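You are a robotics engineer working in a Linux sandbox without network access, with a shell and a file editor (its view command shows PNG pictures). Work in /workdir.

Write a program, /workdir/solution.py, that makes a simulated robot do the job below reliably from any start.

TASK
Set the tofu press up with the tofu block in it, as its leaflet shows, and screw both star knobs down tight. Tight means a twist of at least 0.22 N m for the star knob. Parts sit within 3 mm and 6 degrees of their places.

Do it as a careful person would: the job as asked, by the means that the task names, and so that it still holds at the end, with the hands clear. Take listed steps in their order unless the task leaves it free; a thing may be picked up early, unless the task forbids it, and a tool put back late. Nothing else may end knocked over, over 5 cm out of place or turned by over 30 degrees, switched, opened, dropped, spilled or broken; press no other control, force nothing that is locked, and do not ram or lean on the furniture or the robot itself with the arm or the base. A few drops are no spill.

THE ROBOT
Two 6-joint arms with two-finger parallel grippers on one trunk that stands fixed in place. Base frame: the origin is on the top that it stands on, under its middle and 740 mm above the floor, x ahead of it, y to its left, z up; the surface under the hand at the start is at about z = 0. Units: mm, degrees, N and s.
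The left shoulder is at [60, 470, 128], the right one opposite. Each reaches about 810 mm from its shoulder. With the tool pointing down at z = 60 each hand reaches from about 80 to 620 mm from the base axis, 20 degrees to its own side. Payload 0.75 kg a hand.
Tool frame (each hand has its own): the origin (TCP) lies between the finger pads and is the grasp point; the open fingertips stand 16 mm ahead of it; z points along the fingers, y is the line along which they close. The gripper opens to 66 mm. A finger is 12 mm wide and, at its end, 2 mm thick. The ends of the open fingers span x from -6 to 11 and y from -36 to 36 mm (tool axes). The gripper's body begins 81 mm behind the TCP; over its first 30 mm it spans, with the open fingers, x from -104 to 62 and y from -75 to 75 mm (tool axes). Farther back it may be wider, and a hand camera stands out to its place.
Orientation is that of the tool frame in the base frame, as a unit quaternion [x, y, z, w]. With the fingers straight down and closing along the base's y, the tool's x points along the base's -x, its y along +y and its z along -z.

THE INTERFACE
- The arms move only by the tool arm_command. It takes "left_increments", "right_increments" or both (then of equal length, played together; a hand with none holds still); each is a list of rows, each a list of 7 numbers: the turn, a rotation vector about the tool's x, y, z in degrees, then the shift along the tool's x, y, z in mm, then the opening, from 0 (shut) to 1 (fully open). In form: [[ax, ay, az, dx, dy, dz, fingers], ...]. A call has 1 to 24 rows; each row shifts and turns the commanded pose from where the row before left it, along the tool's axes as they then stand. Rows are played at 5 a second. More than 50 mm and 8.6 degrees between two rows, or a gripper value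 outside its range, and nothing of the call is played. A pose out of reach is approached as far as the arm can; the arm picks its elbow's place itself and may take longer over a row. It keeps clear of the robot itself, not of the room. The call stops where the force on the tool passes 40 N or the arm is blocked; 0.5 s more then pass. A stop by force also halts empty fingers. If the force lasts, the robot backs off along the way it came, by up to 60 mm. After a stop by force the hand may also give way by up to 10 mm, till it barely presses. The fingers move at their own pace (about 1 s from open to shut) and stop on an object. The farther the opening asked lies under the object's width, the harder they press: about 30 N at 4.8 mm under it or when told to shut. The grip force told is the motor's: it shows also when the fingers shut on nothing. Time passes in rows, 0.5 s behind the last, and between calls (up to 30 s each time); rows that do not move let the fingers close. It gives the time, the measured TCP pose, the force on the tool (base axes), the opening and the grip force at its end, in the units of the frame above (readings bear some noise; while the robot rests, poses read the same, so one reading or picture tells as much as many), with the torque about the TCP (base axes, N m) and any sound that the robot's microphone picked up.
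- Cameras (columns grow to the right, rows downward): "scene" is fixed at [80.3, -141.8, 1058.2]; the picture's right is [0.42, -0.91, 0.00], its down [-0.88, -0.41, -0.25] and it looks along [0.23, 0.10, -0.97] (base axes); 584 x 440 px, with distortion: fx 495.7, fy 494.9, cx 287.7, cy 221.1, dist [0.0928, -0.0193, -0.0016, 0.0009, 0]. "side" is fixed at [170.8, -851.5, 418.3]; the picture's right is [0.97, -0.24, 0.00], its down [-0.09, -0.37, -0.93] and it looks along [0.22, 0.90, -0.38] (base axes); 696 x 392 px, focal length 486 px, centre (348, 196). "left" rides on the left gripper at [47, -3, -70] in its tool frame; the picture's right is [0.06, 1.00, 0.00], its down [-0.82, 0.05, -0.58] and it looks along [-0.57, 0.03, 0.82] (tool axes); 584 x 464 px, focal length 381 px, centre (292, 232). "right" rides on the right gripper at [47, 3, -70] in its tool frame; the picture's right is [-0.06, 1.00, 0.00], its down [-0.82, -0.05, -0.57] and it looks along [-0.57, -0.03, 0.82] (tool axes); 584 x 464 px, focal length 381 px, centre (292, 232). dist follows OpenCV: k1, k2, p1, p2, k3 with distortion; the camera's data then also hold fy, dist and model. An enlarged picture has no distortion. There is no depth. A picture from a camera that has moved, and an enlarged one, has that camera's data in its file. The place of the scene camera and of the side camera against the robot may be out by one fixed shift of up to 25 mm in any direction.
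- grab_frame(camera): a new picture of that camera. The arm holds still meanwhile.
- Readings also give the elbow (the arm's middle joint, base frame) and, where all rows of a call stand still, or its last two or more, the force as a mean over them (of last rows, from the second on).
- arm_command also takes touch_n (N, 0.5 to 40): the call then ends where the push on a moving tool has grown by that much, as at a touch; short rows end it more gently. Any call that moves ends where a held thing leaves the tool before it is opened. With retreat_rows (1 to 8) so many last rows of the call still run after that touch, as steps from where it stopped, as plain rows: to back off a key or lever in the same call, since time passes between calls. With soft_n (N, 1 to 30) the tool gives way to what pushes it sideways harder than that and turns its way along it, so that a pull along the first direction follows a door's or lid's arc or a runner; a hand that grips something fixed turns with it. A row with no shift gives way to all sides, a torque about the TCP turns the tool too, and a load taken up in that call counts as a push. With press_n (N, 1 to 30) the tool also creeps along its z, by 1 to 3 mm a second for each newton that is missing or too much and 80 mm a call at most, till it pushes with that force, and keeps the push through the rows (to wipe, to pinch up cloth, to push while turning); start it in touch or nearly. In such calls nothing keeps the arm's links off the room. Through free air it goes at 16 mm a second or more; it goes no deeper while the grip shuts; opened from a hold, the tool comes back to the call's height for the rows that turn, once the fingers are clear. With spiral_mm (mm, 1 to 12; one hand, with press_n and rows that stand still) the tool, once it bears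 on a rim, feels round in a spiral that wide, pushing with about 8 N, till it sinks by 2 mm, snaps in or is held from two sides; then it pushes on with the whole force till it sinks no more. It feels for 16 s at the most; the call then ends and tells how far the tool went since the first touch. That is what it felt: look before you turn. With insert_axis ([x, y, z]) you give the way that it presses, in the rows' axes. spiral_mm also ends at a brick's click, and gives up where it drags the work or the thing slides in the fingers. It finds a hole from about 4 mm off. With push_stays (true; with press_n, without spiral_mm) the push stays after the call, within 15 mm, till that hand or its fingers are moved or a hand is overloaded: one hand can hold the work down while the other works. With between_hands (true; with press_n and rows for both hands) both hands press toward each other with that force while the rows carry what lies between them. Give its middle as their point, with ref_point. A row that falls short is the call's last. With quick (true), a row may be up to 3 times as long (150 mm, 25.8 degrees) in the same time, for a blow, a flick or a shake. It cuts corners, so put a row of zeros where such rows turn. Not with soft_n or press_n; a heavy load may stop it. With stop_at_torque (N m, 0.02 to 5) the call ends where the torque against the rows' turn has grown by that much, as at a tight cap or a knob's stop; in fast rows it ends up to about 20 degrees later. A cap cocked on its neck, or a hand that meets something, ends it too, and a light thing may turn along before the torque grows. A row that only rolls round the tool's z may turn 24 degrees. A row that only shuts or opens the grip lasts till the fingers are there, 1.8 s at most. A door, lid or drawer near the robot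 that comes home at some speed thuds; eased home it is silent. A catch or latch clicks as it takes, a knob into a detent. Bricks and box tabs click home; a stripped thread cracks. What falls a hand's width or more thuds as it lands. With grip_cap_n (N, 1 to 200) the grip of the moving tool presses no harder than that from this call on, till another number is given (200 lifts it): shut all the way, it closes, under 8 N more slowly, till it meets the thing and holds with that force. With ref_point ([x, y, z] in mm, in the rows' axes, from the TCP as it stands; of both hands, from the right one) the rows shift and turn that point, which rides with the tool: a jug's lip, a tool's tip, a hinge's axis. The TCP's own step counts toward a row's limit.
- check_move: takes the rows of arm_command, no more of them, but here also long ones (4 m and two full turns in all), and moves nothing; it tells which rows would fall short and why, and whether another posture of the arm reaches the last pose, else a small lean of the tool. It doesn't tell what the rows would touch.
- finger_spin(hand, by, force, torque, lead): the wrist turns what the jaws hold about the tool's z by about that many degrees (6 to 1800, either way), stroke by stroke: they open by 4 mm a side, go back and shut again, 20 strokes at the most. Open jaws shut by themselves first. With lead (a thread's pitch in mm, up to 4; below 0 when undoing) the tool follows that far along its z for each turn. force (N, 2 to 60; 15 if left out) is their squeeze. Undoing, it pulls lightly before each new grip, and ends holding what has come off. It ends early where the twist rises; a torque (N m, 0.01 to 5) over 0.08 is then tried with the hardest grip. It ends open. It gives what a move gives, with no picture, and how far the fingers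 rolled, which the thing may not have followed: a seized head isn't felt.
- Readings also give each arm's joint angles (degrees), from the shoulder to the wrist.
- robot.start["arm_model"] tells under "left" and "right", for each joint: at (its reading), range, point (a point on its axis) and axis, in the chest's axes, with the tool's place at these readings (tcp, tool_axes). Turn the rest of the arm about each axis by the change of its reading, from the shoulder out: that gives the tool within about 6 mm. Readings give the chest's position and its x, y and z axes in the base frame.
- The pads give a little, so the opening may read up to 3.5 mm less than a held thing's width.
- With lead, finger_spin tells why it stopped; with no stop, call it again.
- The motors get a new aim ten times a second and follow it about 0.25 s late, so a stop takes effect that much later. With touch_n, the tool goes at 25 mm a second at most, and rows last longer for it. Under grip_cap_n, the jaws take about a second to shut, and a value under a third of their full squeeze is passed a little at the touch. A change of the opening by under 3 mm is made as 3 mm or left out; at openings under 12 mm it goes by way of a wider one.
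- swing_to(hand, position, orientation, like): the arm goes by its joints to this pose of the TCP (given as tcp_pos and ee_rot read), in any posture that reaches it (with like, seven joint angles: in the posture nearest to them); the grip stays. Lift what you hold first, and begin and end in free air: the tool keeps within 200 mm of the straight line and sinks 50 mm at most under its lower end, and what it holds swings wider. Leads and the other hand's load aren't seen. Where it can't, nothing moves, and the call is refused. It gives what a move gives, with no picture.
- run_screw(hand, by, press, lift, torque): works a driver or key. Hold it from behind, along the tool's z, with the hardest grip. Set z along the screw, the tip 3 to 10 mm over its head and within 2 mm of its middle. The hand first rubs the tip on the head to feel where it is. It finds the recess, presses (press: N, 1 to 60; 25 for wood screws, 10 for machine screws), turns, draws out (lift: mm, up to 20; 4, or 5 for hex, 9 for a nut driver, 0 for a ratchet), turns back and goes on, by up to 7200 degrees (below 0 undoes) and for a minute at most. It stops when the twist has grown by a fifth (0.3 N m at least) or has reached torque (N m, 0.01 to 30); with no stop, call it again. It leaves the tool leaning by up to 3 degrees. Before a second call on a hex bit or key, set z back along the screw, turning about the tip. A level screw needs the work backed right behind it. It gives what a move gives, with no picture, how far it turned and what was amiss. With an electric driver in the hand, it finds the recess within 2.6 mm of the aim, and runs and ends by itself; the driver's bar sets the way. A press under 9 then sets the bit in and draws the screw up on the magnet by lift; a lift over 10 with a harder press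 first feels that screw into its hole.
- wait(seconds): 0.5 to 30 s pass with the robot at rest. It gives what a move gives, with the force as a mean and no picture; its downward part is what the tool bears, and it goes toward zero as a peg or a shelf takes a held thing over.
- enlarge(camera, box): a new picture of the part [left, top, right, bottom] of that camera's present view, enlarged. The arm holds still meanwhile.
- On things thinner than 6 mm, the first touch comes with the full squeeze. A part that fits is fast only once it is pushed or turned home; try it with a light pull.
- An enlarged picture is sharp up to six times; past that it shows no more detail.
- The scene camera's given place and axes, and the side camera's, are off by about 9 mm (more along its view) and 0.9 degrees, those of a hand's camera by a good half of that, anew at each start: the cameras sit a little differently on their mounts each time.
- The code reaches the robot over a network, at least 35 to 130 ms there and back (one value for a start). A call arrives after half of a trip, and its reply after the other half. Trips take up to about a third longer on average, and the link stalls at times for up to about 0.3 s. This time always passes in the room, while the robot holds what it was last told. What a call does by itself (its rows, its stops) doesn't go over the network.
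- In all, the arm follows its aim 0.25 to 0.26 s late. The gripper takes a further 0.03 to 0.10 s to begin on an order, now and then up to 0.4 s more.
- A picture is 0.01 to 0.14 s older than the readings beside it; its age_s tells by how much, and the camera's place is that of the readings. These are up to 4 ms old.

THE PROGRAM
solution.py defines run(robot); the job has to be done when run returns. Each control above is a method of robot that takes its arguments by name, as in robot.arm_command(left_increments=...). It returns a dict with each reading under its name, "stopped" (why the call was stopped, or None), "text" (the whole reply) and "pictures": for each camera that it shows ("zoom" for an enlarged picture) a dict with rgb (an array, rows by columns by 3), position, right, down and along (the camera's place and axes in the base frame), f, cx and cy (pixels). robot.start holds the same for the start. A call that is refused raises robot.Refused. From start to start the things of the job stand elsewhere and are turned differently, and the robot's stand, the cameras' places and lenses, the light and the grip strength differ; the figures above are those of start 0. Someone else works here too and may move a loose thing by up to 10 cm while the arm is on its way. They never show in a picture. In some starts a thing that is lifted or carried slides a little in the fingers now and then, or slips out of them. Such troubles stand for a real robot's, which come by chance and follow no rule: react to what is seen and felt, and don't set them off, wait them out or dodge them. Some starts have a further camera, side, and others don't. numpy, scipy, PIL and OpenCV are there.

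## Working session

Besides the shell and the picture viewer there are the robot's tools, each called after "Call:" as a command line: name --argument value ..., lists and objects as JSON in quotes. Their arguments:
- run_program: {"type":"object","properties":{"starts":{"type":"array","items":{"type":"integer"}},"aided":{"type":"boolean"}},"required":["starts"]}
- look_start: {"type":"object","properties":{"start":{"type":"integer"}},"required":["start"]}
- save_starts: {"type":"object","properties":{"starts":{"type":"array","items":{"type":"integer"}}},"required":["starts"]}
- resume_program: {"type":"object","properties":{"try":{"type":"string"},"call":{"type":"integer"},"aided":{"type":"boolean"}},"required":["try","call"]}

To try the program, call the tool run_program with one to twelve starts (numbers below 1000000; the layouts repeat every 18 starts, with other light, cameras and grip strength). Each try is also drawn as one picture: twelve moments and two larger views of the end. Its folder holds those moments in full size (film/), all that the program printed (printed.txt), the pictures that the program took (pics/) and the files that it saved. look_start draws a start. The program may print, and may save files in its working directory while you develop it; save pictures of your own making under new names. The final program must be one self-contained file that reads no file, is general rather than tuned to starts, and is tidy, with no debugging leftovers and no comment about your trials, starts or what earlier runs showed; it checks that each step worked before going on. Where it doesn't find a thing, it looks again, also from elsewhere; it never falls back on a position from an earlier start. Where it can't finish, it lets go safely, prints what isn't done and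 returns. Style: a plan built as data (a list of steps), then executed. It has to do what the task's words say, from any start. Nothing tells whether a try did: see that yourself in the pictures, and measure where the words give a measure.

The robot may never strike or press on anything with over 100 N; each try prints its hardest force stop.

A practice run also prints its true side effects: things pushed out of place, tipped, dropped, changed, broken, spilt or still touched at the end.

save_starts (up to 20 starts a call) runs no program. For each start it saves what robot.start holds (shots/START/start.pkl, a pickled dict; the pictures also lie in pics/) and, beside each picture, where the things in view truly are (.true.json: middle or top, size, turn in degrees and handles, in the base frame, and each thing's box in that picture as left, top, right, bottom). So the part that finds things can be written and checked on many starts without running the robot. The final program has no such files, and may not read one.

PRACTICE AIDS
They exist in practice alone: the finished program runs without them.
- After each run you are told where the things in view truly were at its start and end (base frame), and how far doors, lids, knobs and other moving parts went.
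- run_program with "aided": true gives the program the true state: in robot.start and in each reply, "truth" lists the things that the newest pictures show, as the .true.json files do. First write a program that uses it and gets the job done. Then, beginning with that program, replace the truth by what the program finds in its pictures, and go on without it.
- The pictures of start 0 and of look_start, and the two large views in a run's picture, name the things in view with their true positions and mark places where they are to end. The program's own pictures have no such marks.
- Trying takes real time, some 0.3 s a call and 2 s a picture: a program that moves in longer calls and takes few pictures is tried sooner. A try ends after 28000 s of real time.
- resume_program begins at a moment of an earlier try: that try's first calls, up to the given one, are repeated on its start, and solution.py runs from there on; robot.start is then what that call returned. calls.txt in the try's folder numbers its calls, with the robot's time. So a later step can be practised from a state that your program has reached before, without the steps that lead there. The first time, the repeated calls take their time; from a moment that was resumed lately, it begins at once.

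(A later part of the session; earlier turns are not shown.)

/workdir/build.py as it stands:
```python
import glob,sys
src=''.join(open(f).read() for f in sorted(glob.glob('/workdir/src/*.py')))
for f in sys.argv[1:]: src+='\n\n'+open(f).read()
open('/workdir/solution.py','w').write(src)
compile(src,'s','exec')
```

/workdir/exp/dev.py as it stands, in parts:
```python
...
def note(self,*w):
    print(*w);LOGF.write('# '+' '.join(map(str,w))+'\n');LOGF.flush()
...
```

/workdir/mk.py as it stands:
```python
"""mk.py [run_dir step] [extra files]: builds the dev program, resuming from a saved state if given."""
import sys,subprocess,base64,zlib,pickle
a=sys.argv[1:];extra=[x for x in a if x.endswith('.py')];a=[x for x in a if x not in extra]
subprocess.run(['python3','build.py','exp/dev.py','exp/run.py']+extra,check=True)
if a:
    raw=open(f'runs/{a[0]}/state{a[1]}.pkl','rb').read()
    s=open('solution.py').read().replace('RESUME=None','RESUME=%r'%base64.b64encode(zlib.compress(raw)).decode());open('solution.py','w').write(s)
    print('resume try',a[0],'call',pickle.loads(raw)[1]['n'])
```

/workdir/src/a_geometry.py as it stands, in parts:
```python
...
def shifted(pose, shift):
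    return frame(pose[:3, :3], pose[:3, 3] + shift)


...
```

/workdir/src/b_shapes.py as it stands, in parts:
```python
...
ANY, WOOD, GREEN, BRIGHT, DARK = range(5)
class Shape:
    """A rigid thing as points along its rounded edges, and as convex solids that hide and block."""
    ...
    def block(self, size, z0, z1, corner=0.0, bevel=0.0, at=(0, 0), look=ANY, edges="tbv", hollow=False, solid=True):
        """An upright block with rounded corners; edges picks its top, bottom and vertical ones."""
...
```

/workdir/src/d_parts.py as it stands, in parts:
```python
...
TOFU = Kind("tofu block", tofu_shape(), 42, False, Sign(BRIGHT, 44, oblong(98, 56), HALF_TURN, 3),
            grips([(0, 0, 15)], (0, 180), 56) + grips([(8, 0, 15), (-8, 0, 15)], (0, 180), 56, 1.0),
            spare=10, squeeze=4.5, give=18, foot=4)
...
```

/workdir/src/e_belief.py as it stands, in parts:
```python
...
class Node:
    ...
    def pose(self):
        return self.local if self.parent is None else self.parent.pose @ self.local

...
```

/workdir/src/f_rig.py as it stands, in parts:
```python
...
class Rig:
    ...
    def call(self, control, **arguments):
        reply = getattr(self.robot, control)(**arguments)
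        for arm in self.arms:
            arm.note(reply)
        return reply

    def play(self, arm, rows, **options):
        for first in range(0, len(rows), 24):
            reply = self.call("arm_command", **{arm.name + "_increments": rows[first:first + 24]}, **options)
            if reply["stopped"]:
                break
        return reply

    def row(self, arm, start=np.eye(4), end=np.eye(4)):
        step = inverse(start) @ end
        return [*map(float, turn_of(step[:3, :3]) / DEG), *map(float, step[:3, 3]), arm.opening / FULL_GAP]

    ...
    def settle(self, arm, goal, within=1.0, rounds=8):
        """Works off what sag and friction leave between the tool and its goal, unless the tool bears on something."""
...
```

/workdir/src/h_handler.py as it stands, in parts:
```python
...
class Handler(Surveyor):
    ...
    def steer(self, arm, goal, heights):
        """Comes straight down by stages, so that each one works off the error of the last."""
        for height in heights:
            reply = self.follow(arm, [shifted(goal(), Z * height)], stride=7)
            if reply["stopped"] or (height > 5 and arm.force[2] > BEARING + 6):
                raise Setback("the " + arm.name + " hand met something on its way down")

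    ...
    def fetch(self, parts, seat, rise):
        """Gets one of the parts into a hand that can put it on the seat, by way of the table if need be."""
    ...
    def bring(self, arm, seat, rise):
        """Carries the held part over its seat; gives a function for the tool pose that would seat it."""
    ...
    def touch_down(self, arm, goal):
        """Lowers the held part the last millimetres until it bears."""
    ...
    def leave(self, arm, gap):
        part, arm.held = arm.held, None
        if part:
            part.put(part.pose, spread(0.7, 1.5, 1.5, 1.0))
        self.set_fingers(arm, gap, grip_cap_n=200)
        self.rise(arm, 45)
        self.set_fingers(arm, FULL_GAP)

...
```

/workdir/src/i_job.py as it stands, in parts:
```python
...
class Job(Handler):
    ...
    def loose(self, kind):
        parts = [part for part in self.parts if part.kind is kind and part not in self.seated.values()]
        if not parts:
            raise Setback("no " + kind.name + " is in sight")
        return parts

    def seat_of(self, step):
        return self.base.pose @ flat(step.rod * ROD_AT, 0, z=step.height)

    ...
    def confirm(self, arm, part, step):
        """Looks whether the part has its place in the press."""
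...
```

```bash
cd /workdir && cat src/f_rig.py src/g_survey.py
```

```text
# ---------------------------------------------------------------- moving and looking

WALL_BEHIND_LEAFLET = 205.0
BEARING = 9.0  # N upward on the tool: clearly more than the joints' friction shows


class Setback(Exception):
    """A step did not work out and may be tried again."""


class Rig:
    """The robot with its two arms and its cameras, and the things that stand in their way."""

    def __init__(self, robot):
        self.robot, self.belief = robot, Belief()
        self.arms = [Arm(self.belief, name, robot.start) for name in ("left", "right")]
        self.scene = Node(self.belief, camera_pose(robot.start["pictures"]["scene"]), spread(1.0, 1.0, 12, 14))
        self.inventory = [Part(self.belief, kind) for kind in INVENTORY]
        self.leaflet, self.base = self.inventory[:2]
        self.fixtures = [Body(column_shape((108, 50), (84, 110)), np.eye(4)),
                         Body(column_shape((56, 700)), frame(turn(-Y * 17 * DEG), Z * 100))]
        self.fixtures += [Body(column_shape((216, 14), (135, 90)), flat(*arm.shoulder[:2])) for arm in self.arms]

    @property
    def parts(self):
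        return [part for part in self.inventory if part.found]

    def other(self, arm):
        return self.arms[arm is self.arms[0]]

    def call(self, control, **arguments):
        reply = getattr(self.robot, control)(**arguments)
        for arm in self.arms:
            arm.note(reply)
        return reply

    def play(self, arm, rows, **options):
        for first in range(0, len(rows), 24):
            reply = self.call("arm_command", **{arm.name + "_increments": rows[first:first + 24]}, **options)
            if reply["stopped"]:
                break
        return reply

    def row(self, arm, start=np.eye(4), end=np.eye(4)):
        step = inverse(start) @ end
        return [*map(float, turn_of(step[:3, :3]) / DEG), *map(float, step[:3, 3]), arm.opening / FULL_GAP]

    def follow(self, arm, poses, stride=35.0, **options):
        """Moves the tool through true poses, in rows of at most stride mm."""
        rows, last = [], arm.read
        for goal in map(arm.reading_for, poses):
            start, step = last, step_between(last, goal)
            count = int(max(norm(step[3:]) / stride, norm(step[:3]) / (8 * DEG))) + 1
            for k in range(1, count + 1):
                now = moved(start, step * k / count)
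                rows.append(self.row(arm, last, now))
                last = now
        return self.play(arm, rows, **options)

    def settle(self, arm, goal, within=1.0, rounds=8):
        """Works off what sag and friction leave between the tool and its goal, unless the tool bears on something."""
        for gain in [1.0] + [0.7] * (rounds - 1):
            step = step_between(arm.pose, goal)
            if arm.force[2] > BEARING or (norm(step[3:5]) < within and abs(step[5]) < within + 1
                                          and norm(step[:3]) < (0.3 + 0.4 * within) * DEG):
                break
            self.follow(arm, [moved(arm.pose, gain * step)], stride=10)

    def set_fingers(self, arm, gap, **options):
        arm.opening = float(np.clip(gap, 0, FULL_GAP))
        return self.play(arm, [self.row(arm)] * 3, **options)

    # ---- looking

    def view(self, camera, box=None):
        """A picture from the scene camera or from an arm's, whole or of a part of it."""
        name, eye = ("scene", camera) if camera is self.scene else (camera.name, camera.camera)
        if box is None:
            return View(self.robot.grab_frame(camera=name)["pictures"][name], eye)
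        return View(self.robot.enlarge(camera=name, box=box)["pictures"]["zoom"], eye)

    def close_up(self, camera, whole, points, margin=25):
        """An enlarged picture of the points, or the whole one where that gains little."""
        pixels = whole.project(points)
        pixels = pixels[whole.inside(pixels, -30)]
        if not len(pixels):
            return whole
        low, high = (pixels.min(0) - margin).clip(0), np.minimum(pixels.max(0) + margin, whole.size)
        share = max(((high - low) / whole.size).max(), 0.2)
        if share > 0.75:
            return whole
        size = np.round(share * whole.size)
        corner = ((low + high - size) / 2).clip(0, whole.size - size)
        return self.view(camera, [int(v) for v in (*corner, *(corner + size))])

    def screens(self, part, eye):
        """Everything that may hide the part from this camera."""
        hands = [Body(finger_shape(round(arm.gap), 1.5) if eye is arm.camera else hand_shape(round(arm.gap)), arm.pose)
                 for arm in self.arms]
        return hands + [Body(p.shape, p.pose) for p in self.parts if p is not part]

    def observe(self, part, view, least=0.55, near=None):
        """Matches the part to the view and, where it agrees well enough, learns from it."""
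        fit = part.fit([view], self.screens(part, view.eye), near)
        good = fit.share >= least and fit.count >= 15 and fit.surprise < 40
        self.trace(part, view, fit, good)
        if good:
            fit.accept()
        return good

    def doubt(self, part, eye):
        """How many mm the part may be off, as the camera sees it."""
        at = part.pose[:3, 3]
        jacobian = (part.jacobian(at) - eye.jacobian(at))[3:]
        return float(np.sqrt(np.trace(jacobian @ self.belief.cov @ jacobian.T)))

    def look(self, camera, part, whole=None, least=0.55):
        """Measures the part in an enlarged picture; where its place is uncertain, in the whole picture first."""
        whole = whole or self.view(camera)
        doubt = self.doubt(part, whole.eye)
        if doubt > 7 and not self.observe(part, whole, least):
            return False
        return self.observe(part, self.close_up(camera, whole, part.outline_points(), 12 + 5 * min(doubt, 7)), least)

    def trace(self, part, view, fit, good):
        pass

    def note(self, *words):
        print(*words)

    def viewpoint(self, arm, target, facing, elevation, distance):
        """The tool pose from which the hand's camera sees the target a little beyond the fingertips."""
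        rot = pointing_down(facing, 66 * DEG - elevation)
        eye = target - distance * (np.cos(elevation) * heading(facing) - np.sin(elevation) * Z)
        return frame(rot, eye - rot @ arm.camera.local[:3, 3])

    # ---- keeping clear

    def room(self, arm, pose, gap=None, ignore=(), load=None, alone=False):
        """How far the arm, and a load given in the tool frame, keep from everything with the tool at this pose."""
        hand = Body(hand_shape(round(arm.opening if gap is None else gap)), pose)
        links = Posture(arm.shoulder, pose).links()
        movers = [hand] if load is None else [hand, Body(load.shape, pose @ load.pose)]
        least = min(30.0, apply(pose, hand.shape.cloud[hand.shape.cloud[:, 2] < 0])[:, 2].min())
        for thing in self.parts + self.fixtures:
            if thing is not arm.held and thing not in ignore:
                body = Body(thing.shape, thing.pose)
                least = min(least, *(clearance(mover, body) for mover in movers),
                            body.shape.distance(apply(inverse(body.pose), links[5:14]), 75) - 45)
        if self.leaflet.found:
            least = min(least, WALL_BEHIND_LEAFLET - apply(inverse(self.leaflet.pose) @ pose, hand.shape.cloud)[:, 0].max())
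        if alone:
            return least
        other = self.other(arm)
        apart = np.linalg.norm(links[:, None] - other.posture.links(), axis=2).min()
        return min(least, apart - 110, clearance(hand, Body(hand_shape(round(other.gap)), other.pose), 45) - 15)

    def within_reach(self, arm, pose):
        """The pose, with the fingers leaning outward as far as is needed to reach it."""
        for _ in range(30):
            posture = Posture(arm.shoulder, pose)
            if posture.span < 592 and posture.pitch < 116 * DEG:
                break
            pose = turned_about(pose, -posture.axes[1] * 2 * DEG, pose[:3, 3])
        return pose

    def sweep(self, arm, start, end, curved):
        """Poses from start to end along which the wrist rolls evenly, so that it stays off its stops."""
        first, last = Posture(arm.shoulder, start), Posture(arm.shoulder, end)
        a, b = start[:3, 3] - arm.shoulder, end[:3, 3] - arm.shoulder
        count = int(max(norm(b - a) / 30, abs(last.roll - first.roll) / (14 * DEG),
                        norm(end[:3, 2] - start[:3, 2]) / (7 * DEG))) + 1
        poses = []
        for share in np.arange(1, count) / count:
            point = a + share * (b - a)
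            if curved:
                point[:2] = unit(point[:2]) * (norm(a[:2]) + share * (norm(b[:2]) - norm(a[:2])))
            along = unit(start[:3, 2] + share * (end[:3, 2] - start[:3, 2]))
            across = unit(np.cross(along, start[:3, 0]))
            pose = self.within_reach(arm, frame(np.column_stack([np.cross(across, along), across, along]), arm.shoulder + point))
            roll = first.roll + share * (last.roll - first.roll)
            poses.append(pose @ frame(turn(Z * (roll - Posture(arm.shoulder, pose).roll))))
        return poses + [end]

    def route(self, arm, goal):
        """The lowest way up, across and down to the goal that keeps clear of everything."""
        start, load = arm.pose, arm.held and Body(arm.held.shape, arm.held.local)
        margin = min(22.0, *(self.room(arm, pose, load=load) - 2 for pose in (start, goal)))
        floor, best = max(start[2, 3], goal[2, 3]), (-np.inf, None)
        for height, curved in itertools.product((0, 130, 170, 205, 240, 290, 340), (False, True)):
            if 0 < height < floor + 10:
                continue
            corners = [start, *(self.within_reach(arm, shifted(p, Z * (height - p[2, 3]))) for p in (start, goal) if height), goal]
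            poses = [p for a, b in zip(corners, corners[1:]) for p in self.sweep(arm, a, b, curved)]
            spare = np.inf
            for pose in poses[:-1]:
                away = min(norm(pose[:2, 3] - end[:2, 3]) for end in (start, goal))
                spare = min(spare, self.room(arm, pose, load=load) - min(22.0, margin + 0.4 * away),
                            100 * (1.08 - Posture(arm.shoulder, pose).strain()))
                if spare < best[0]:
                    break
            if spare >= 0:
                return poses
            best = max(best, (spare, poses), key=lambda entry: entry[0])
        if best[0] < -14:
            self.note("NOWAY", best[0], start[:3, 3], goal[:3, 3], [(round(self.room(arm, p, load=load)), round(Posture(arm.shoulder, p).strain(), 2)) for p in best[1]])
            raise Setback("there is no clear way for the " + arm.name + " arm")
        return best[1]

    def travel(self, arm, goal, within=3.0):
        reply = self.follow(arm, self.route(arm, goal), stride=22.0 if arm.held else 40.0)
        if reply["stopped"]:
            raise Setback("the " + arm.name + " arm was stopped: " + reply["stopped"])
        self.settle(arm, goal, within)

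    def rise(self, arm, height):
        self.follow(arm, [self.within_reach(arm, shifted(arm.pose, Z * height * k / 3)) for k in (1, 2, 3)], stride=10)

    def park(self, arm):
        pose = frame(pointing_down(arm.side * 16 * DEG), arm.shoulder + (170, arm.side * 50, 172))
        if norm(arm.pose[:3, 3] - pose[:3, 3]) > 40:
            self.travel(arm, pose, within=25)

    def viewpoints(self, arm, target, facing, swings, elevations, distances, room=20):
        """The poses, out of those tried, from which the arm can freely look at the target."""
        for swing, elevation, distance in itertools.product(swings, elevations, distances):
            pose = self.viewpoint(arm, target, facing + swing * DEG, elevation * DEG, distance)
            if Posture(arm.shoulder, pose).strain() < 1 and self.room(arm, pose, FULL_GAP) > room:
                yield pose


# ---------------------------------------------------------------- finding the parts

class Surveyor(Rig):
    def wake(self):
        """Finds each hand's camera by its fingertips, takes the arms out of sight, and learns where everything is."""
        for arm in self.arms:
            self.follow(arm, [self.within_reach(arm, shifted(arm.pose, Z * max(5.0, 270 - arm.pose[2, 3])))])
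        for arm in self.arms:
            self.park(arm)
            for _ in range(3):
                fit = arm.fingers.fit([self.view(arm)])
                if fit.share > 0.7:
                    fit.accept()
                    break
                self.follow(arm, [arm.pose @ frame(turn(Z * 50 * DEG))])
        self.survey()
        if not self.base.found:
            raise Setback("the base is nowhere to be seen")
        for arm in self.arms:
            self.calibrate(arm)

    def calibrate(self, arm):
        """Learns the arm's errors from views of the base from several sides."""
        target, seen = self.base.pose[:3, 3] + Z * 30, 0
        for swing, elevation in ((0, 60), (75, 68), (-75, 68), (0, 38), (0, 80), (40, 50), (-40, 50), (120, 75), (-120, 75)):
            poses = self.viewpoints(arm, target, bearing(arm.shoulder, target), [swing], [elevation], (350, 310, 400), 28)
            for pose in itertools.islice(poses, seen < 5):
                self.travel(arm, pose, within=12)
                seen += self.look(arm, self.base)
        self.park(arm)
        if seen < 2:
            raise Setback("the " + arm.name + " hand does not see the base")

    def missing(self):
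        return [part for part in self.inventory if not part.found]

    def survey(self):
        """Looks for all that is missing: from above, and then from the hands."""
        self.find(self.scene)
        for (x, y), arm in itertools.product(((300, 250), (130, 140), (380, 40), (480, 300), (110, 290), (300, 460)), self.arms):
            if not self.missing():
                break
            target = np.array([x, arm.side * y, 0.0])
            poses = self.viewpoints(arm, target, bearing(arm.shoulder, target), (0, 40, -40, 80, -80), (70, 82, 58), (400, 350))
            for pose in itertools.islice(poses, 1):
                self.travel(arm, pose, within=15)
                self.find(arm)
                self.park(arm)

    def find(self, camera):
        whole = self.view(camera)
        tiles = functools.cache(lambda: self.tiles(camera, whole))
        for kind in {id(part.kind): part.kind for part in self.missing()}.values():
            views = tiles() if kind.round else [whole]
            found = sorted((s for view in views for s in sightings(view, *kind.sign, count=10 if kind.round else 20)),
                           key=lambda sighting: -sighting[0])
            tried = []
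            for score, pose in found:
                wanted = [part for part in self.missing() if part.kind is kind]
                if not wanted or score < 0.25 or len(tried) == (8 if kind.round else 3):
                    break
                if not self.taken(pose[:3, 3], whole.eye) and all(norm(pose[:3, 3] - p) > 12 for p in tried):
                    tried.append(pose[:3, 3])
                    self.note("  candidate", kind.name, round(score, 2), pose[:2, 3], round(yaw_of(pose) / DEG))
                    self.verify(camera, whole, wanted[0], pose)

    def tiles(self, camera, whole):
        """Enlarged pictures that together cover the camera's view."""
        count = 3 if camera is self.scene else 2
        size = np.round(whole.size * 1.15 / count)
        corners = itertools.product(*(np.linspace(0, room, count) for room in whole.size - size))
        return [self.view(camera, [int(v) for v in (*corner, *(corner + size))]) for corner in corners]

    def taken(self, point, eye):
        """Whether what shows at this point of the table belongs to something already known."""
        for thing in self.parts + self.fixtures:
            back = inverse(thing.pose)
            low, high = thing.shape.bounds
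            local = apply(back, point)
            if np.all((local[:2] > low[:2] - 4) & (local[:2] < high[:2] + 4)):
                return True
            if thing in self.parts and hidden(local[None], apply(back, eye.pose[:3, 3]), thing.shape.solids)[0]:
                return True
        return False

    def verify(self, camera, whole, part, pose):
        """Takes a sighting for the part if the part's whole shape matches an enlarged picture of it."""
        kind = part.kind
        pose = flat(*pose[:2, 3], yaw_of(pose), kind.foot)
        if kind is BASE and self.base.pose[:3, 0] @ pose[:3, 0] < 0:
            pose = pose @ flat(0, 0, np.pi)
        view = self.close_up(camera, whole, apply(pose, kind.shape.cloud), 14)
        for angle in (0, 24, 48) if kind is KNOB else (0,):
            part.put(pose @ flat(0, 0, angle * DEG), spread(2, 10, 40, 25) if kind is LEAFLET else spread(0.05, 10, 40, 0.5 + kind.foot / 2))
            near = spread(0.3, 8 if kind is KNOB else 2, 2 if kind.round else 4, 1.5)
            part.found = self.observe(part, view, 0.4 if kind is LEAFLET else 0.6, near)
            if part.found:
                part.loosen(spread(0, 0.5, 2, 0))
                return
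```

```bash
cd /workdir && cat src/h_handler.py src/i_job.py
```

```text
# ---------------------------------------------------------------- taking and carrying parts

Hold = namedtuple("Hold", "cost arm grip local")
NO_HOLD = Hold(np.inf, None, None, None)
LIFT = 40.0


def tool_in_part(grip, lean):
    """Pose of the tool in the part's frame; the lower corner of a leaning fingertip stays at the grip's height."""
    rot = pointing_down(grip.facing, lean)
    dip = max(-7.6 * rot[2, 0], 3.5 * rot[2, 0])
    return frame(rot, grip.tip + Z * dip - rot @ [0.5, 0, FINGERTIP] + heading(grip.facing) * 4 * np.tan(lean))


def cheapest(options, default=None):
    return min(options, key=lambda option: option[0], default=default)


class Handler(Surveyor):
    # ---- choosing how to hold a part

    def effort(self, arm, poses):
        """What it costs the arm to take these poses; infinite beyond its joints' reach."""
        postures = [Posture(arm.shoulder, pose) for pose in poses]
        strain = max(posture.strain() for posture in postures)
        return np.inf if strain > 1 else 2 * max(strain, 0) ** 4 + 0.15 * postures[0].roll ** 2

    def crowding(self, arm, poses, gap, part):
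        room = min(self.room(arm, pose, gap, [part], alone=True) for pose in poses)
        return np.inf if room < 1.5 else 3 * max(0.0, 1 - room / 16) ** 2

    def best_landing(self, arm, part, grip, local, seat, rise):
        """The best of the ways in which a part held like this can stand on the seat, as (cost, pose of the part)."""
        options = []
        for angle in range(0, 360, 15) if part.kind.round else (0, 180):
            turned = seat @ flat(0, 0, angle * DEG)
            poses = [shifted(turned @ local, Z * height) for height in (8 if part.kind is COLLAR else 0, rise)]
            options.append((self.effort(arm, poses), turned, poses))
        best = (np.inf, None)
        for effort, turned, poses in sorted(options, key=lambda option: option[0]):
            if effort < best[0]:
                best = cheapest([best, (effort + self.crowding(arm, poses, grip.width + 8, part), turned)])
        return best

    def best_hold(self, part, seat, rise, arms=None, pose=None):
        """The cheapest way to take the part from where it is, or from the given pose, and to put it on the seat."""
        pose, options = part.pose if pose is None else pose, []
        for arm, grip, lean in itertools.product(arms or self.arms, part.kind.grips, range(-30, 37, 6)):
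            local = tool_in_part(grip, lean * DEG)
            poses = [pose @ local, shifted(pose @ local, Z * LIFT)]
            cost = grip.cost + (abs(lean) / 16) ** 1.5 * (1 if lean > 0 else 1.3) + self.effort(arm, poses)
            options.append((cost, arm, grip, lean, local, poses))
        best, landed = NO_HOLD, {}
        for cost, arm, grip, lean, local, poses in sorted(options, key=lambda option: option[0]):
            if cost >= best.cost:
                break
            key = (arm, lean, part.kind.round or id(grip))
            if key not in landed:
                landed[key] = self.best_landing(arm, part, grip, local, seat, rise)[0]
            cost += landed[key]
            if cost < best.cost:
                cost += self.crowding(arm, poses, min(FULL_GAP, grip.width + part.kind.spare), part)
            best = cheapest([best, Hold(cost, arm, grip, local)])
        return best

    def free_spots(self, part):
        """Poses on the table at which the part would stand well clear of everything else."""
        others = [Body(thing.shape, thing.pose) for thing in self.parts + self.fixtures if thing is not part]
        yaws = [0] if part.kind.round else range(0, 180, 45)
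        spots = [flat(x, y, yaw * DEG) for x in range(110, 500, 30) for y in range(-300, 280, 30) for yaw in yaws]
        spots = [spot for spot in spots if not self.taken(spot[:3, 3], self.scene)]
        return (spot for spot in sorted(spots, key=lambda s: max(norm(s[:2, 3] - a.shoulder[:2]) for a in self.arms))
                if all(clearance(Body(part.shape, spot), other, 30) >= 30 for other in others))

    def best_relay(self, part, seat, rise, worth):
        """A free spot to which one hand can bring the part for a better hold, as (hold for bringing it, spot)."""
        best = (worth, NO_HOLD, None)
        for spot in itertools.islice(self.free_spots(part), 14):
            cost = self.best_hold(part, seat, rise, pose=spot).cost
            if cost < best[0]:
                first = self.best_hold(part, spot, LIFT)
                best = cheapest([best, (cost + 0.4 * first.cost, first, spot)])
        return best[1:]

    # ---- taking a part

    def inspect(self, arm, part, facing):
        """Looks at the part from some way off, and from another side where the first look fails."""
        target, size = apply(part.pose, Z * part.kind.height / 2), norm(np.subtract(*part.shape.bounds))
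        for swings in ((0, 40, -40), (90, -90, 135, -135, 180)):
            poses = self.viewpoints(arm, target, facing, swings, (62, 48, 78, 36), (200 + 0.6 * size, 280 + 0.6 * size))
            for pose in itertools.islice(poses, 1):
                self.travel(arm, pose, within=12)
                if self.look(arm, part):
                    return True
        return False

    def steer(self, arm, goal, heights):
        """Comes straight down by stages, so that each one works off the error of the last."""
        for height in heights:
            reply = self.follow(arm, [shifted(goal(), Z * height)], stride=7)
            if reply["stopped"] or (height > 5 and arm.force[2] > BEARING + 6):
                raise Setback("the " + arm.name + " hand met something on its way down")

    def play_in_grip(self, arm, slide):
        """How far the held part may have moved between the pads, as a covariance; slide is in mm and degrees."""
        carry = lever(arm.held.pose[:3, 3] - arm.pose[:3, 3]) @ np.kron(np.eye(2), arm.pose[:3, :3])
        sizes = np.array([0.3 * DEG, DEG, 0.3 * DEG, 1, 0.15, 1]) * slide
        return carry @ np.diag(sizes ** 2) @ carry.T

    def shut_on(self, arm, part, grip):
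        """Shuts the fingers and, where they meet the part's width, lets the part ride on the hand."""
        self.set_fingers(arm, 0, grip_cap_n=part.kind.squeeze)
        for _ in range(6):
            before = arm.gap
            self.play(arm, [self.row(arm)] * 3)
            if before - arm.gap < 0.3:
                break
        self.note("  grip", part.name, arm.gap, (inverse(arm.pose) @ part.pose)[:3, 3], arm.force)
        if not max(0.8, grip.width - part.kind.give) < arm.gap < grip.width + 2.5:
            self.leave(arm, grip.width + part.kind.spare)
            raise Setback("the fingers missed the " + part.name)
        arm.held, arm.grip, arm.held_gap = part, grip, arm.gap

    def take(self, part, hold):
        arm, kind = hold.arm, part.kind

        def goal():
            return part.pose @ hold.local

        above = kind.height - hold.grip.tip[2]
        self.travel(arm, shifted(goal(), Z * (above + 25)))
        part.loosen(spread(0, 0.5, 1.0, 0))
        if not self.look(arm, part):
            raise Setback("the " + part.name + " is not where it was")
        self.set_fingers(arm, hold.grip.width + kind.spare)
        self.settle(arm, shifted(goal(), Z * (above + 8)), within=1.5, rounds=4)
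        self.steer(arm, goal, [height for height in (22, 14, 8, 4, 1) if height < above + 4])
        self.settle(arm, goal(), within=1.0, rounds=6)
        self.shut_on(arm, part, hold.grip)
        local = inverse(arm.pose) @ part.pose
        local[1, 3] = inverse(hold.local)[1, 3]
        part.put(arm.pose @ local, spread(1.5, 8 if kind is KNOB else 1.5, 1.0, 1.0), arm)
        self.rise(arm, LIFT)
        self.check_load(arm)

    def check_load(self, arm, whole=None):
        """Measures how the part now sits in the fingers."""
        part = arm.held
        if arm.gap > max(0.8, arm.held_gap - part.kind.give + 1):
            view = self.close_up(arm, whole or self.view(arm), part.outline_points(), 45)
            for slide in (1.2, 6):
                part.loosen(self.play_in_grip(arm, slide))
                if self.observe(part, view, near=self.play_in_grip(arm, slide + 4)):
                    self.note("  load", (inverse(arm.pose) @ part.pose)[:3, 3], tilt_of(part.pose) / DEG, arm.gap)
                    return
        raise Setback("the " + part.name + " has slipped")

    def fetch(self, parts, seat, rise):
        """Gets one of the parts into a hand that can put it on the seat, by way of the table if need be."""
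        for _ in range(3):
            _, hold, part = cheapest((hold.cost, hold, part) for part in parts for hold in [self.best_hold(part, seat, rise)])
            goal = (seat, rise)
            if hold.cost > (3.5 if part.kind.round else 5.5):
                for each in sorted(parts, key=lambda each: norm(each.pose[:3, 3] - seat[:3, 3])):
                    first, spot = self.best_relay(each, seat, rise, hold.cost - 1.0)
                    if first.arm:
                        hold, part, goal = first, each, (spot, LIFT)
                        break
            if not hold.arm:
                break
            self.park(self.other(hold.arm))
            if not self.inspect(hold.arm, part, yaw_of(part.pose) + hold.grip.facing):
                raise Setback("the " + part.name + " is not where it was")
            hold = self.best_hold(part, *goal, arms=[hold.arm])
            if hold.arm:
                self.note("hold", part.name, hold.arm.name, round(hold.cost, 2), hold.grip.tip, hold.grip.facing / DEG, "lean", round(-np.arcsin(hold.local[2, 0]) / DEG), "" if goal[0] is seat else ("relay", goal[0][:2, 3]))
                self.take(part, hold)
                if goal[0] is seat:
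                    return hold.arm
                self.put_down(hold.arm, goal[0])
        raise Setback("no hand can take the " + parts[0].name + " to its place")

    # ---- setting a part down

    def bring(self, arm, seat, rise):
        """Carries the held part over its seat; gives a function for the tool pose that would seat it."""
        part = arm.held
        _, turned = self.best_landing(arm, part, arm.grip, inverse(part.local), seat(), rise)
        if turned is None:
            raise Setback("the " + part.name + " sits awkwardly in the fingers")
        twist, closing = inverse(seat()) @ turned, (turned @ inverse(part.local))[:3, 1]

        def goal():
            pose = seat() @ twist @ inverse(part.local)
            if part.kind.round:
                pose = turned_about(pose, Z * np.cross(pose[:3, 1], closing)[2], seat()[:3, 3])
            return pose

        self.travel(arm, shifted(goal(), Z * rise))
        return goal

    def touch_down(self, arm, goal):
        """Lowers the held part the last millimetres until it bears."""
        self.settle(arm, shifted(goal(), Z * 3), within=1.0, rounds=6)
        for _ in range(7):
            before = arm.pose[2, 3] - goal()[2, 3]
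            self.follow(arm, [shifted(goal(), Z * (before - 2.0))], stride=2)
            self.note("  down", arm.pose[:3, 3] - goal()[:3, 3], arm.force)
            if arm.force[2] > BEARING or (before < 1.2 and arm.pose[2, 3] - goal()[2, 3] > before - 0.4):
                break

    def leave(self, arm, gap):
        part, arm.held = arm.held, None
        if part:
            part.put(part.pose, spread(0.7, 1.5, 1.5, 1.0))
        self.set_fingers(arm, gap, grip_cap_n=200)
        self.rise(arm, 45)
        self.set_fingers(arm, FULL_GAP)

    def put_down(self, arm, spot):
        part, goal = arm.held, self.bring(arm, lambda: spot, LIFT)
        self.check_load(arm)
        self.steer(arm, goal, (20, 9, 4))
        self.touch_down(arm, goal)
        self.leave(arm, arm.grip.width + 12)
        part.put(flat(*part.pose[:2, 3], yaw_of(part.pose), spot[2, 3]), spread(0.3, 3, 4, 0.5))


# ---------------------------------------------------------------- the job

Step = namedtuple("Step", "action words kind rod height")
BOARD_SEAT, KNOB_SEAT, KNOB_ON_TIP = 73.0, 119.0, 127.5
THREAD_PITCH, NOTCH = 1.25, 36 * DEG


class Job(Handler):
    def __init__(self, robot):
        super().__init__(robot)
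        self.seated = {}

    def loose(self, kind):
        parts = [part for part in self.parts if part.kind is kind and part not in self.seated.values()]
        if not parts:
            raise Setback("no " + kind.name + " is in sight")
        return parts

    def seat_of(self, step):
        return self.base.pose @ flat(step.rod * ROD_AT, 0, z=step.height)

    def free_spots(self, part):
        """The board may also change hands lying crosswise on the tofu."""
        on_tofu = part.kind is BOARD and (TOFU.name, 0) in self.seated
        return itertools.chain([self.base.pose @ flat(0, 0, np.pi / 2, BOARD_SEAT)] * on_tofu, super().free_spots(part))

    def error_of(self, part, step):
        """How far the part is from its seat: sideways and upward in mm, turned and tilted in degrees."""
        local = inverse(self.seat_of(step)) @ part.pose
        yaw = 0.0 if part.kind.round else abs(wrap(yaw_of(local), np.pi))
        return norm(local[:2, 3]), local[2, 3], yaw / DEG, tilt_of(local) / DEG

    def sight(self, arm, rods=(), whole=None):
        """Measures the press, and the ends of these rods, from where the hand is."""
        whole = whole or self.view(arm)
        if arm.held:
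            self.check_load(arm, whole)
        seen = self.observe(self.base, whole, least=0.45)
        for rod in rods:
            points = apply(self.base.pose, [(rod * ROD_AT, 0, ROD_TOP), (rod * ROD_AT, 0, ROD_TOP - 50)])
            if whole.inside(whole.project(points)).any():
                seen |= self.observe(self.base, self.close_up(arm, whole, points, 30))
        if not seen:
            raise Setback("the base is not where it was")

    def confirm(self, arm, part, step):
        """Looks whether the part has its place in the press."""
        seat = self.seat_of(step)
        local = inverse(seat) @ part.pose
        start = flat(0, 0, yaw_of(local)) if part.kind.round else flat(*local[:2, 3], yaw_of(local))
        part.put(seat @ start, spread(1.0, 1.5, 0.7 if part.kind.round else 2, 1.5), self.base)
        self.base.loosen(spread(0, 0.3, 0.7, 0))
        if not part.kind.round:
            self.inspect(arm, self.base, bearing(arm.shoulder, seat[:3, 3]))
        whole = self.view(arm)
        if part.kind.round:
            self.observe(self.base, whole, least=0.45)
        seen = self.observe(part, self.close_up(arm, whole, part.outline_points(), 30), near=spread(3, 3, 5, 4))
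        aside, above, turned, tilted = self.error_of(part, step)
        self.note("CONFIRM", part.name, seen, np.array([aside, above, turned, tilted]))
        if not seen or aside > 2.3 or abs(above) > 2.3 or turned > 4 or tilted > 4:
            raise Setback("the " + part.name + " does not sit right")
        self.seated[step.kind.name, step.rod] = part

    def lay(self, step):
        """Sets the pan, the grid or the tofu down in the press."""
        below = max([BASE_TOP + 5] + [part.local[2, 3] + part.kind.height for part in self.seated.values()])
        rise = below - step.height + 16
        arm = self.fetch(self.loose(step.kind), self.seat_of(step), rise)
        part, goal = arm.held, self.bring(arm, lambda: self.seat_of(step), rise)
        self.sight(arm)
        self.settle(arm, shifted(goal(), Z * (rise - 9)), within=1.5, rounds=5)
        self.sight(arm)
        self.steer(arm, goal, [height for height in (28, 20, 12, 6, 3) if height < rise - 12])
        self.touch_down(arm, goal)
        self.leave(arm, arm.grip.width + 10)
        self.confirm(arm, part, step)

    def thread(self, step):
        """Slides the board, a collar or a sleeve down the rods, or sets a knob on its rod."""
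        travel = ROD_TOP - step.height
        arm = self.fetch(self.loose(step.kind), self.seat_of(step), travel + 12)
        part, goal = arm.held, self.bring(arm, lambda: self.seat_of(step), travel + 12)
        rods = [step.rod] if step.rod else [1, -1]
        for _ in range(4):
            self.settle(arm, shifted(goal(), Z * (travel + 12)), within=2, rounds=3)
            self.sight(arm, rods)
            self.steer(arm, goal, [travel + 7, travel + 4])
            self.settle(arm, shifted(goal(), Z * (travel + 3)), within=1.0, rounds=6)
            self.note("  over", step_between(shifted(goal(), Z * travel), arm.pose) / [DEG, DEG, DEG, 1, 1, 1])
            reply = self.play(arm, [self.row(arm)] * 3, press_n=4, spiral_mm=4,
                              insert_axis=[float(v) for v in -arm.pose[2, :3]])
            self.note("  felt", reply["text"][:200].replace("\n", " "), arm.force)
            self.base.loosen(spread(0, 0.2, 0.5, 0))
            self.sight(arm, rods)
            self.note("  now", np.array(self.error_of(part, step)))
            if self.error_of(part, step)[1] < travel - 3:
                break
            self.rise(arm, 12)
        else:
            raise Setback("the " + part.name + " does not go on")
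        left = self.error_of(part, step)[1]
        self.steer(arm, goal, np.arange(left - 5, 0, -5))
        self.note("  slid", np.array(self.error_of(part, step)), arm.force)
        self.leave(arm, arm.grip.width + 12)
        self.confirm(arm, part, step)

    # ---- screwing

    def best_stroke(self, knob):
        """The easiest long clockwise turn of the knob, as (hold at its start, angle)."""
        options = []
        for arm, lean in itertools.product(self.arms, range(0, 31, 6)):
            holds = [Hold(0, arm, grip, tool_in_part(grip, lean * DEG)) for grip in KNOB.grips[::-1]]
            postures = [Posture(arm.shoulder, knob.pose @ hold.local) for hold in holds]
            free = [posture.strain() < 0.97 and self.room(arm, posture.tool, 54, [knob], alone=True) > 8 for posture in postures]
            for first, count in itertools.product(range(10), range(1, 7)):
                way = np.arange(first, first + count + 1) % 10
                if all(free[k] for k in way) and np.all(np.diff([postures[k].roll for k in way]) > 0):
                    strain = max(postures[k].strain() for k in way)
                    options.append((lean / 12 + 6 / count + strain ** 4, holds[first], count * NOTCH))
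        if not options:
            raise Setback("no hand can turn the star knob")
        return cheapest(options)[1:]

    def wind(self, arm, axis, angle, lead=0.0, **options):
        """Turns the tool clockwise about the upright line through a point, sinking by lead for each turn."""
        count = int(abs(angle) / (7.5 * DEG)) + 1
        poses = [shifted(turned_about(arm.pose, -Z * a, axis), -Z * lead * a / (2 * np.pi))
                 for a in np.linspace(0, angle, count + 1)[1:]]
        return self.follow(arm, poses, **options)

    def screw(self, step):
        knob = self.seated[KNOB.name, step.rod]
        hold, angle = self.best_stroke(knob)
        self.note("stroke", hold.arm.name, angle / DEG, "lean", -np.arcsin(hold.local[2, 0]) / DEG)
        arm, facing = hold.arm, yaw_of(inverse(self.base.pose) @ knob.pose)

        def goal():
            return frame(self.base.pose[:3, :3] @ turn(Z * facing), knob.pose[:3, 3]) @ hold.local

        self.park(self.other(arm))
        self.travel(arm, shifted(goal(), Z * 35))
        self.sight(arm)
        self.set_fingers(arm, 56)
        self.steer(arm, goal, (20, 10, 3))
        for _ in range(int(12 * 2 * np.pi / angle)):
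            whole = self.view(arm)
            self.observe(self.base, whole, least=0.45)
            if not self.observe(knob, self.close_up(arm, whole, knob.outline_points(), 30)):
                raise Setback("the star knob is not on its rod")
            self.settle(arm, goal(), within=1.0, rounds=5)
            self.shut_on(arm, knob, hold.grip)
            before, start = arm.pose, arm.twist
            reply = self.wind(arm, knob.pose[:3, 3], angle, THREAD_PITCH, stop_at_torque=0.3)
            turned = wrap(yaw_of(before) - yaw_of(arm.pose) - angle / 2) + angle / 2
            self.note("  turned", round(turned / DEG), "twist", round(start, 2), round(arm.twist, 2), "F", arm.force, "knob", knob.local[:3, 3], "base", self.base.pose[:2, 3], round(yaw_of(self.base.pose) / DEG, 1), reply["stopped"])
            local = flat(step.rod * ROD_AT, 0, yaw_of(knob.local) - turned, knob.local[2, 3] - THREAD_PITCH * turned / (2 * np.pi))
            knob.put(self.base.pose @ local, spread(0.7, 5, 0.3, 0.7), self.base)
            self.base.loosen(spread(0, 0.7, 1.5, 0))
            arm.held = None
            self.set_fingers(arm, 56)
            if reply["stopped"]:
                break
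            self.wind(arm, knob.pose[:3, 3], -turned)
        self.leave(arm, 56)


PLAN = [
    Step(Job.lay, "put the drip pan into the frame", PAN, 0, 20),
    Step(Job.lay, "put the draining grid into the pan", GRID, 0, 23),
    Step(Job.lay, "put the tofu on the grid", TOFU, 0, 31),
    Step(Job.thread, "put the pressing board on the rods", BOARD, 0, BOARD_SEAT),
    Step(Job.thread, "put a steel collar on the first rod", COLLAR, 1, 87),
    Step(Job.thread, "put a steel collar on the second rod", COLLAR, -1, 87),
    Step(Job.thread, "put a spacer sleeve on the first rod", SLEEVE, 1, 95),
    Step(Job.thread, "put a spacer sleeve on the second rod", SLEEVE, -1, 95),
    Step(Job.thread, "put a star knob on the first rod", KNOB, 1, KNOB_ON_TIP),
    Step(Job.screw, "screw the first knob down", KNOB, 1, KNOB_SEAT),
    Step(Job.thread, "put a star knob on the second rod", KNOB, -1, KNOB_ON_TIP),
    Step(Job.screw, "screw the second knob down", KNOB, -1, KNOB_SEAT),
]
```

```bash
cd /workdir && ls runs start0/pics tmp | head -80; cat exp/t_tofu.py; ./lg 016_start11 30 || ls runs/016*
```

```text
runs:
002_start0
003_start0
004_start0
005_start0
005_start14
005_start22
005_start7
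006_start1
006_start5
007_start1
008_start1
009_start1
010_start10
011_start10
012_start14
012_start2
012_start3
012_start7
013_start18
013_start19
013_start20
013_start21
013_start23
013_start24
013_start25
013_start26
013_start27
013_start28
013_start29
013_start30
014_start11
014_start6
015_start11
016_start11

start0/pics:
000_left.json
000_left.png
000_right.json
000_right.png
000_scene.json
000_scene.png
000_side.json
000_side.png

tmp:
a.jpg
a.png
b.png
cal.pkl
cal_b.pkl
d.pkl
m.png
m0.png
m1.png
o1.txt
plan0.txt
plan1.txt
plan10.txt
plan11.txt
plan12.txt
plan13.txt
plan14.txt
plan15.txt
plan16.txt
plan17.txt
plan2.txt
plan3.txt
plan4.txt
plan5.txt
plan6.txt
plan7.txt
plan8.txt
plan9.txt
s18.jpg
s18.txt
s19.jpg
s19.txt
s20.jpg
_rise=Job.rise
def rise(self,arm,h):
    if arm.held:
        self.note('before rise',arm.gap);self.observe(arm.held,self.view(arm),least=2)
    _rise(self,arm,h)
Job.rise=rise
PLAN=PLAN[:3]
# PARTS [('leaflet', [529.0, 93.0]), ('base', [256.0, 85.0]), ('board', [437.0, -210.0]), ('pan', [257.0, 85.0]), ('grid', [257.0, 85.0]), ('block', [322.0, 484.0]), ('knob', [427.0, 41.0]), ('knob', [328.0, -296.0]), ('collar', [
# == 2 put the tofu on the grid call 133 cpu 0
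fit001 left tofu block ok sh 0.83 n 160 sur 0.5 rot [-0. -0. 0.01] pos [0.44 1.51 0.45] TRUE-est [-2. 1. -0.] tilt 0 [98.0, 56.0, 42.0]
# hold tofu block left 0.48 [ 0. 0. 15.] 0.0 lean 0 
fit002 left tofu block ok sh 0.99 n 141 sur 1.1 rot [-0.01 -0.07 -0.07] pos [0.69 0.5 0.83] TRUE-est [-3. 1. -1.] tilt 0 [98.0, 56.0, 42.0]
# grip tofu block 49.2 [ 0.79 -0.2 30.26] [-1. -0.6 1.2]
# before rise 49.2
fit003 left tofu block BAD sh 0.90 n 69 sur 19.5 rot [-3.35 0.03 -1.05] pos [-3.83 0.04 1.28] TRUE-est [ 2. -1. -2.] tilt 0 [98.0, 56.0, 42.0]
fit004 left tofu block BAD sh 0.80 n 87 sur 149.0 rot [-3.59 3.44 1.1 ] pos [ 2.15 -10.46 -15.98] TRUE-est [ -6. 9. -14.] tilt 1 [98.0, 56.0, 42.0]
fit005 left tofu block ok sh 0.78 n 96 sur 38.3 rot [ 0.78 -0.05 -0.43] pos [ 1.28 11.52 -36.84] TRUE-est [ -4. -11. 6.] tilt 1 [98.0, 56.0, 42.0]
# load [-10.85 0.47 66.75] 1.4315277923884702 49.2
Traceback (most recent call last):
  File "solution.py", line 1548, in lay
    part, goal = arm.held, self.bring(arm, lambda: self.seat_of(step), rise)
  File "solution.py", line 1449, in bring
    self.travel(arm, shifted(goal(), Z * rise))
  File "solution.py", line 1130, in travel
    raise Setback("the " + arm.name + " arm was stopped: " + reply["stopped"])
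<run_path>.Setback: the left arm was stopped: stopped in row 1 (left hand): the held thing left the tool; the commanded pose is now the measured one
```

View /workdir/start0/pics/000_scene.png

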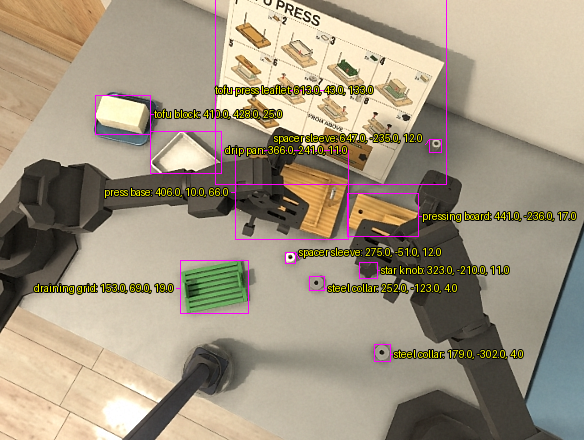

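```bash
cd /workdir && cat > exp/t_tofu2.py <<'EOF'
CAP=6.0
def tshape(l,w,h):
    s=Shape();s.block((l,w),21-h/2,21+h/2,corner=2.4,bevel=2.4,look=BRIGHT);return s
def t_tofu(self,step):
    part=self.loose(TOFU)[0];part.kind=TOFU._replace(squeeze=CAP)
    def cl(arm,whole=None):
        r=self.call('wait',seconds=0.5)
        t=[x for x in (r['truth']['things'] if isinstance(r['truth'],dict) else r['truth']) if x['name']=='tofu block']
        view=self.view(arm)
        self.note('gap',arm.gap,'grip',r[arm.name+'_grip_force'],'tcp',arm.pose[:3,3],[ (x['centre'],x.get('tilt'),x['size']) for x in t])
        pickle.dump((view.rgb,view.f,view.centre,arm.camera.pose,part.pose,arm.pose,arm.gap),open(f'tofu{self.robot.n}.pkl','wb'))
    self.check_load=cl
    arm=self.fetch([part],self.seat_of(step),46)
    self.play(arm,[self.row(arm)]*10);cl(arm)
    goal=self.bring(arm,lambda:self.seat_of(step),46);cl(arm)
    self.settle(arm,shifted(goal(),Z*37),within=1.5,rounds=5);cl(arm)
    self.steer(arm,goal,[28,20,12,6,3]);cl(arm)
    self.touch_down(arm,goal);cl(arm)
    self.leave(arm,66)
    part.kind=TOFU
    self.confirm(arm,part,step)
PLAN=PLAN[:2]+[PLAN[2]._replace(action=t_tofu)]
EOF
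python3 mk.py 014_start11 2 exp/t_tofu2.py
```

```text
resume try 014_start11 call 132
```

Call:
resume_program --try "014_start11" --call 132 --aided true

```text
start 11: the program ran to its end; ended at 207 s after 53 calls; force stops 0; side effects: none; picture: runs/017_start11/film.png
truly, at the start (base frame, mm): press base middle [254.0, 87.0, 66.0], turned 98.0 degrees; drip pan middle [440.0, 309.0, 11.0], turned 91.0 degrees; draining grid middle [237.0, 286.0, 19.0], turned 180.0 degrees; tofu block middle [320.0, 487.0, 25.0], turned -102.0 degrees; pressing board middle [435.0, -205.0, 17.0], turned -94.0 degrees; steel collar middle [121.0, -14.0, 4.0], turned -79.0 degrees; spacer sleeve middle [423.0, 170.0, 12.0], turned -65.0 degrees; steel collar middle [239.0, -76.0, 4.0], turned 72.0 degrees; spacer sleeve middle [255.0, -203.0, 12.0], turned 39.0 degrees; star knob middle [325.0, -291.0, 11.0], turned 112.0 degrees; star knob middle [425.0, 45.0, 11.0], turned 177.0 degrees; tofu press leaflet middle [624.0, 93.0, 133.0], turned -92.0 degrees; tofu dish middle [320.0, 487.0, 5.0], turned -102.0 degrees
truly, at the end (base frame, mm): press base middle [254.0, 87.0, 66.0], turned 98.0 degrees; drip pan middle [256.0, 87.0, 31.0], turned 98.0 degrees; draining grid middle [256.0, 87.0, 43.0], turned 98.0 degrees; tofu block middle [255.0, 87.0, 53.0], turned 98.0 degrees; pressing board middle [435.0, -205.0, 17.0], turned -94.0 degrees; steel collar middle [121.0, -14.0, 4.0], turned -79.0 degrees; spacer sleeve middle [423.0, 170.0, 12.0], turned -65.0 degrees; steel collar middle [239.0, -76.0, 4.0], turned 72.0 degrees; spacer sleeve middle [255.0, -203.0, 12.0], turned 39.0 degrees; star knob middle [325.0, -291.0, 11.0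], turned 112.0 degrees; star knob middle [425.0, 45.0, 11.0], turned 177.0 degrees; tofu dish middle [320.0, 487.0, 5.0], turned -102.0 degrees; salt pot middle [307.0, -740.0, 21.0], turned -90.0 degrees; juice glass middle [397.0, -740.0, 43.0], turned -90.0 degrees; pepper shaker middle [237.0, -840.0, 31.0], turned -90.0 degrees
```

```bash
cd /workdir && ./lg 017_start11 40; ls runs/017_start11/*.pkl
```

```text
# PARTS [('leaflet', [529.0, 93.0]), ('base', [256.0, 85.0]), ('board', [437.0, -210.0]), ('pan', [257.0, 85.0]), ('grid', [257.0, 85.0]), ('block', [322.0, 484.0]), ('knob', [427.0, 41.0]), ('knob', [328.0, -296.0]), ('collar', [
# == 2 put the tofu on the grid call 133 cpu 0
fit001 left tofu block ok sh 0.84 n 160 sur 0.6 rot [-0.02 -0. -0.28] pos [0.85 1.08 0.49] TRUE-est [-2. 2. -0.] tilt 0
# hold tofu block left 0.48 [ 0. 0. 15.] 0.0 lean 0 
fit002 left tofu block ok sh 0.99 n 142 sur 0.4 rot [-0. 0.01 0.3 ] pos [-0.04 0.35 0.06] TRUE-est [-2. 1. -0.] tilt 0
# grip tofu block 47.7 [ 0.19 -0.8 30.18] [0.2 0.6 3.7]
# gap 47.7 grip 4.4 tcp [316.73 486.08 66.59] [([314.0, 487.0, 54.0], 1, [98.0, 56.0, 42.0])]
# gap 47.7 grip 4.1 tcp [317.32 485.68 67.5 ] [([315.0, 487.0, 55.0], 1, [98.0, 56.0, 42.0])]
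# gap 47.7 grip 3.6 tcp [256.14 84.38 106.63] [([255.0, 87.0, 94.0], 0, [98.0, 56.0, 42.0])]
# gap 47.7 grip 3.9 tcp [255.98 84.87 97.92] [([255.0, 88.0, 85.0], 0, [98.0, 56.0, 42.0])]
# gap 47.7 grip 4.2 tcp [256.41 84.4 65.35] [([255.0, 87.0, 53.0], 0, [98.0, 56.0, 42.0])]
# down [ 0.95 -0.65 3.76] [-0.1 -0.4 4.1]
# down [ 0.88 -0.84 1.86] [ 1.5 -1.1 3.8]
# down [ 0.47 0.26 -0.96] [0.8 3. 2.1]
# down [ 0.38 0.34 -1.14] [ 0.6 -0.3 5.4]
# gap 47.7 grip 4.1 tcp [256.05 84.7 59.84] [([255.0, 87.0, 53.0], 0, [98.0, 56.0, 42.0])]
fit003 left base ok sh 0.86 n 457 sur 0.5 rot [-0.06 0.01 0.04] pos [ 0.1 -0.05 -0.58] TRUE-est [-2. 2. 0.] tilt 0
fit004 left tofu block ok sh 1.00 n 130 sur 1.9 rot [-1.22 -0.06 0.04] pos [ 0.84 -1.07 -0.12] TRUE-est [-2. 3. 1.] tilt 0 [98.0, 56.0, 42.0]
# CONFIRM tofu block True [1.33 0.04 0.1 1.19]
runs/017_start11/state2.pkl
runs/017_start11/tofu151.pkl
runs/017_start11/tofu154.pkl
runs/017_start11/tofu159.pkl
runs/017_start11/tofu162.pkl
runs/017_start11/tofu169.pkl
runs/017_start11/tofu175.pkl
```

```bash
cd /workdir && head -c 600 runs/017_start11/calls.txt; echo; sed -n 145,152p runs/017_start11/calls.txt | cut -c1-400; ls runs/017_start11 | tr '\n' ' '; sed -i 's/^CAP=.*/CAP=10.0/' exp/t_tofu2.py; python3 mk.py 014_start11 2 exp/t_tofu2.py
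```

```text
1 0.8 s arm_command
2 1.8 s arm_command
3 4.8 s arm_command
4 4.8 s grab_frame
5 8.9 s arm_command
6 8.9 s grab_frame
7 9.2 s grab_frame
8 9.5 s enlarge
9 10.0 s enlarge
10 10.5 s enlarge
11 11.6 s enlarge
12 12.3 s enlarge
13 13.0 s enlarge
14 13.1 s enlarge
15 13.1 s enlarge
16 13.2 s enlarge
17 13.3 s enlarge
18 13.3 s enlarge
19 13.4 s enlarge
20 13.5 s enlarge
21 13.6 s enlarge
22 13.6 s enlarge
23 13.8 s enlarge
24 14.0 s enlarge
25 14.5 s enlarge
26 14.7 s enlarge
27 14.9 s enlarge
28 15.0 s enlarge
29 15.4 s enlarge
30 15.5 s enlarge
31 19.5 s arm_command
32 19.6 s grab_frame
33 23.4 s
145 158.3 s arm_command
146 159.1 s arm_command
147 162.1 s arm_command
148 163.3 s arm_command
149 165.1 s arm_command
150 166.1 s wait
151 166.2 s grab_frame
152 168.8 s arm_command
calls.txt film film.png fit001.jpg fit002.jpg fit003.jpg fit004.jpg fits.txt pics printed.txt solution.py state2.pkl tofu151.pkl tofu154.pkl tofu159.pkl tofu162.pkl tofu169.pkl tofu175.pkl resume try 014_start11 call 132
```

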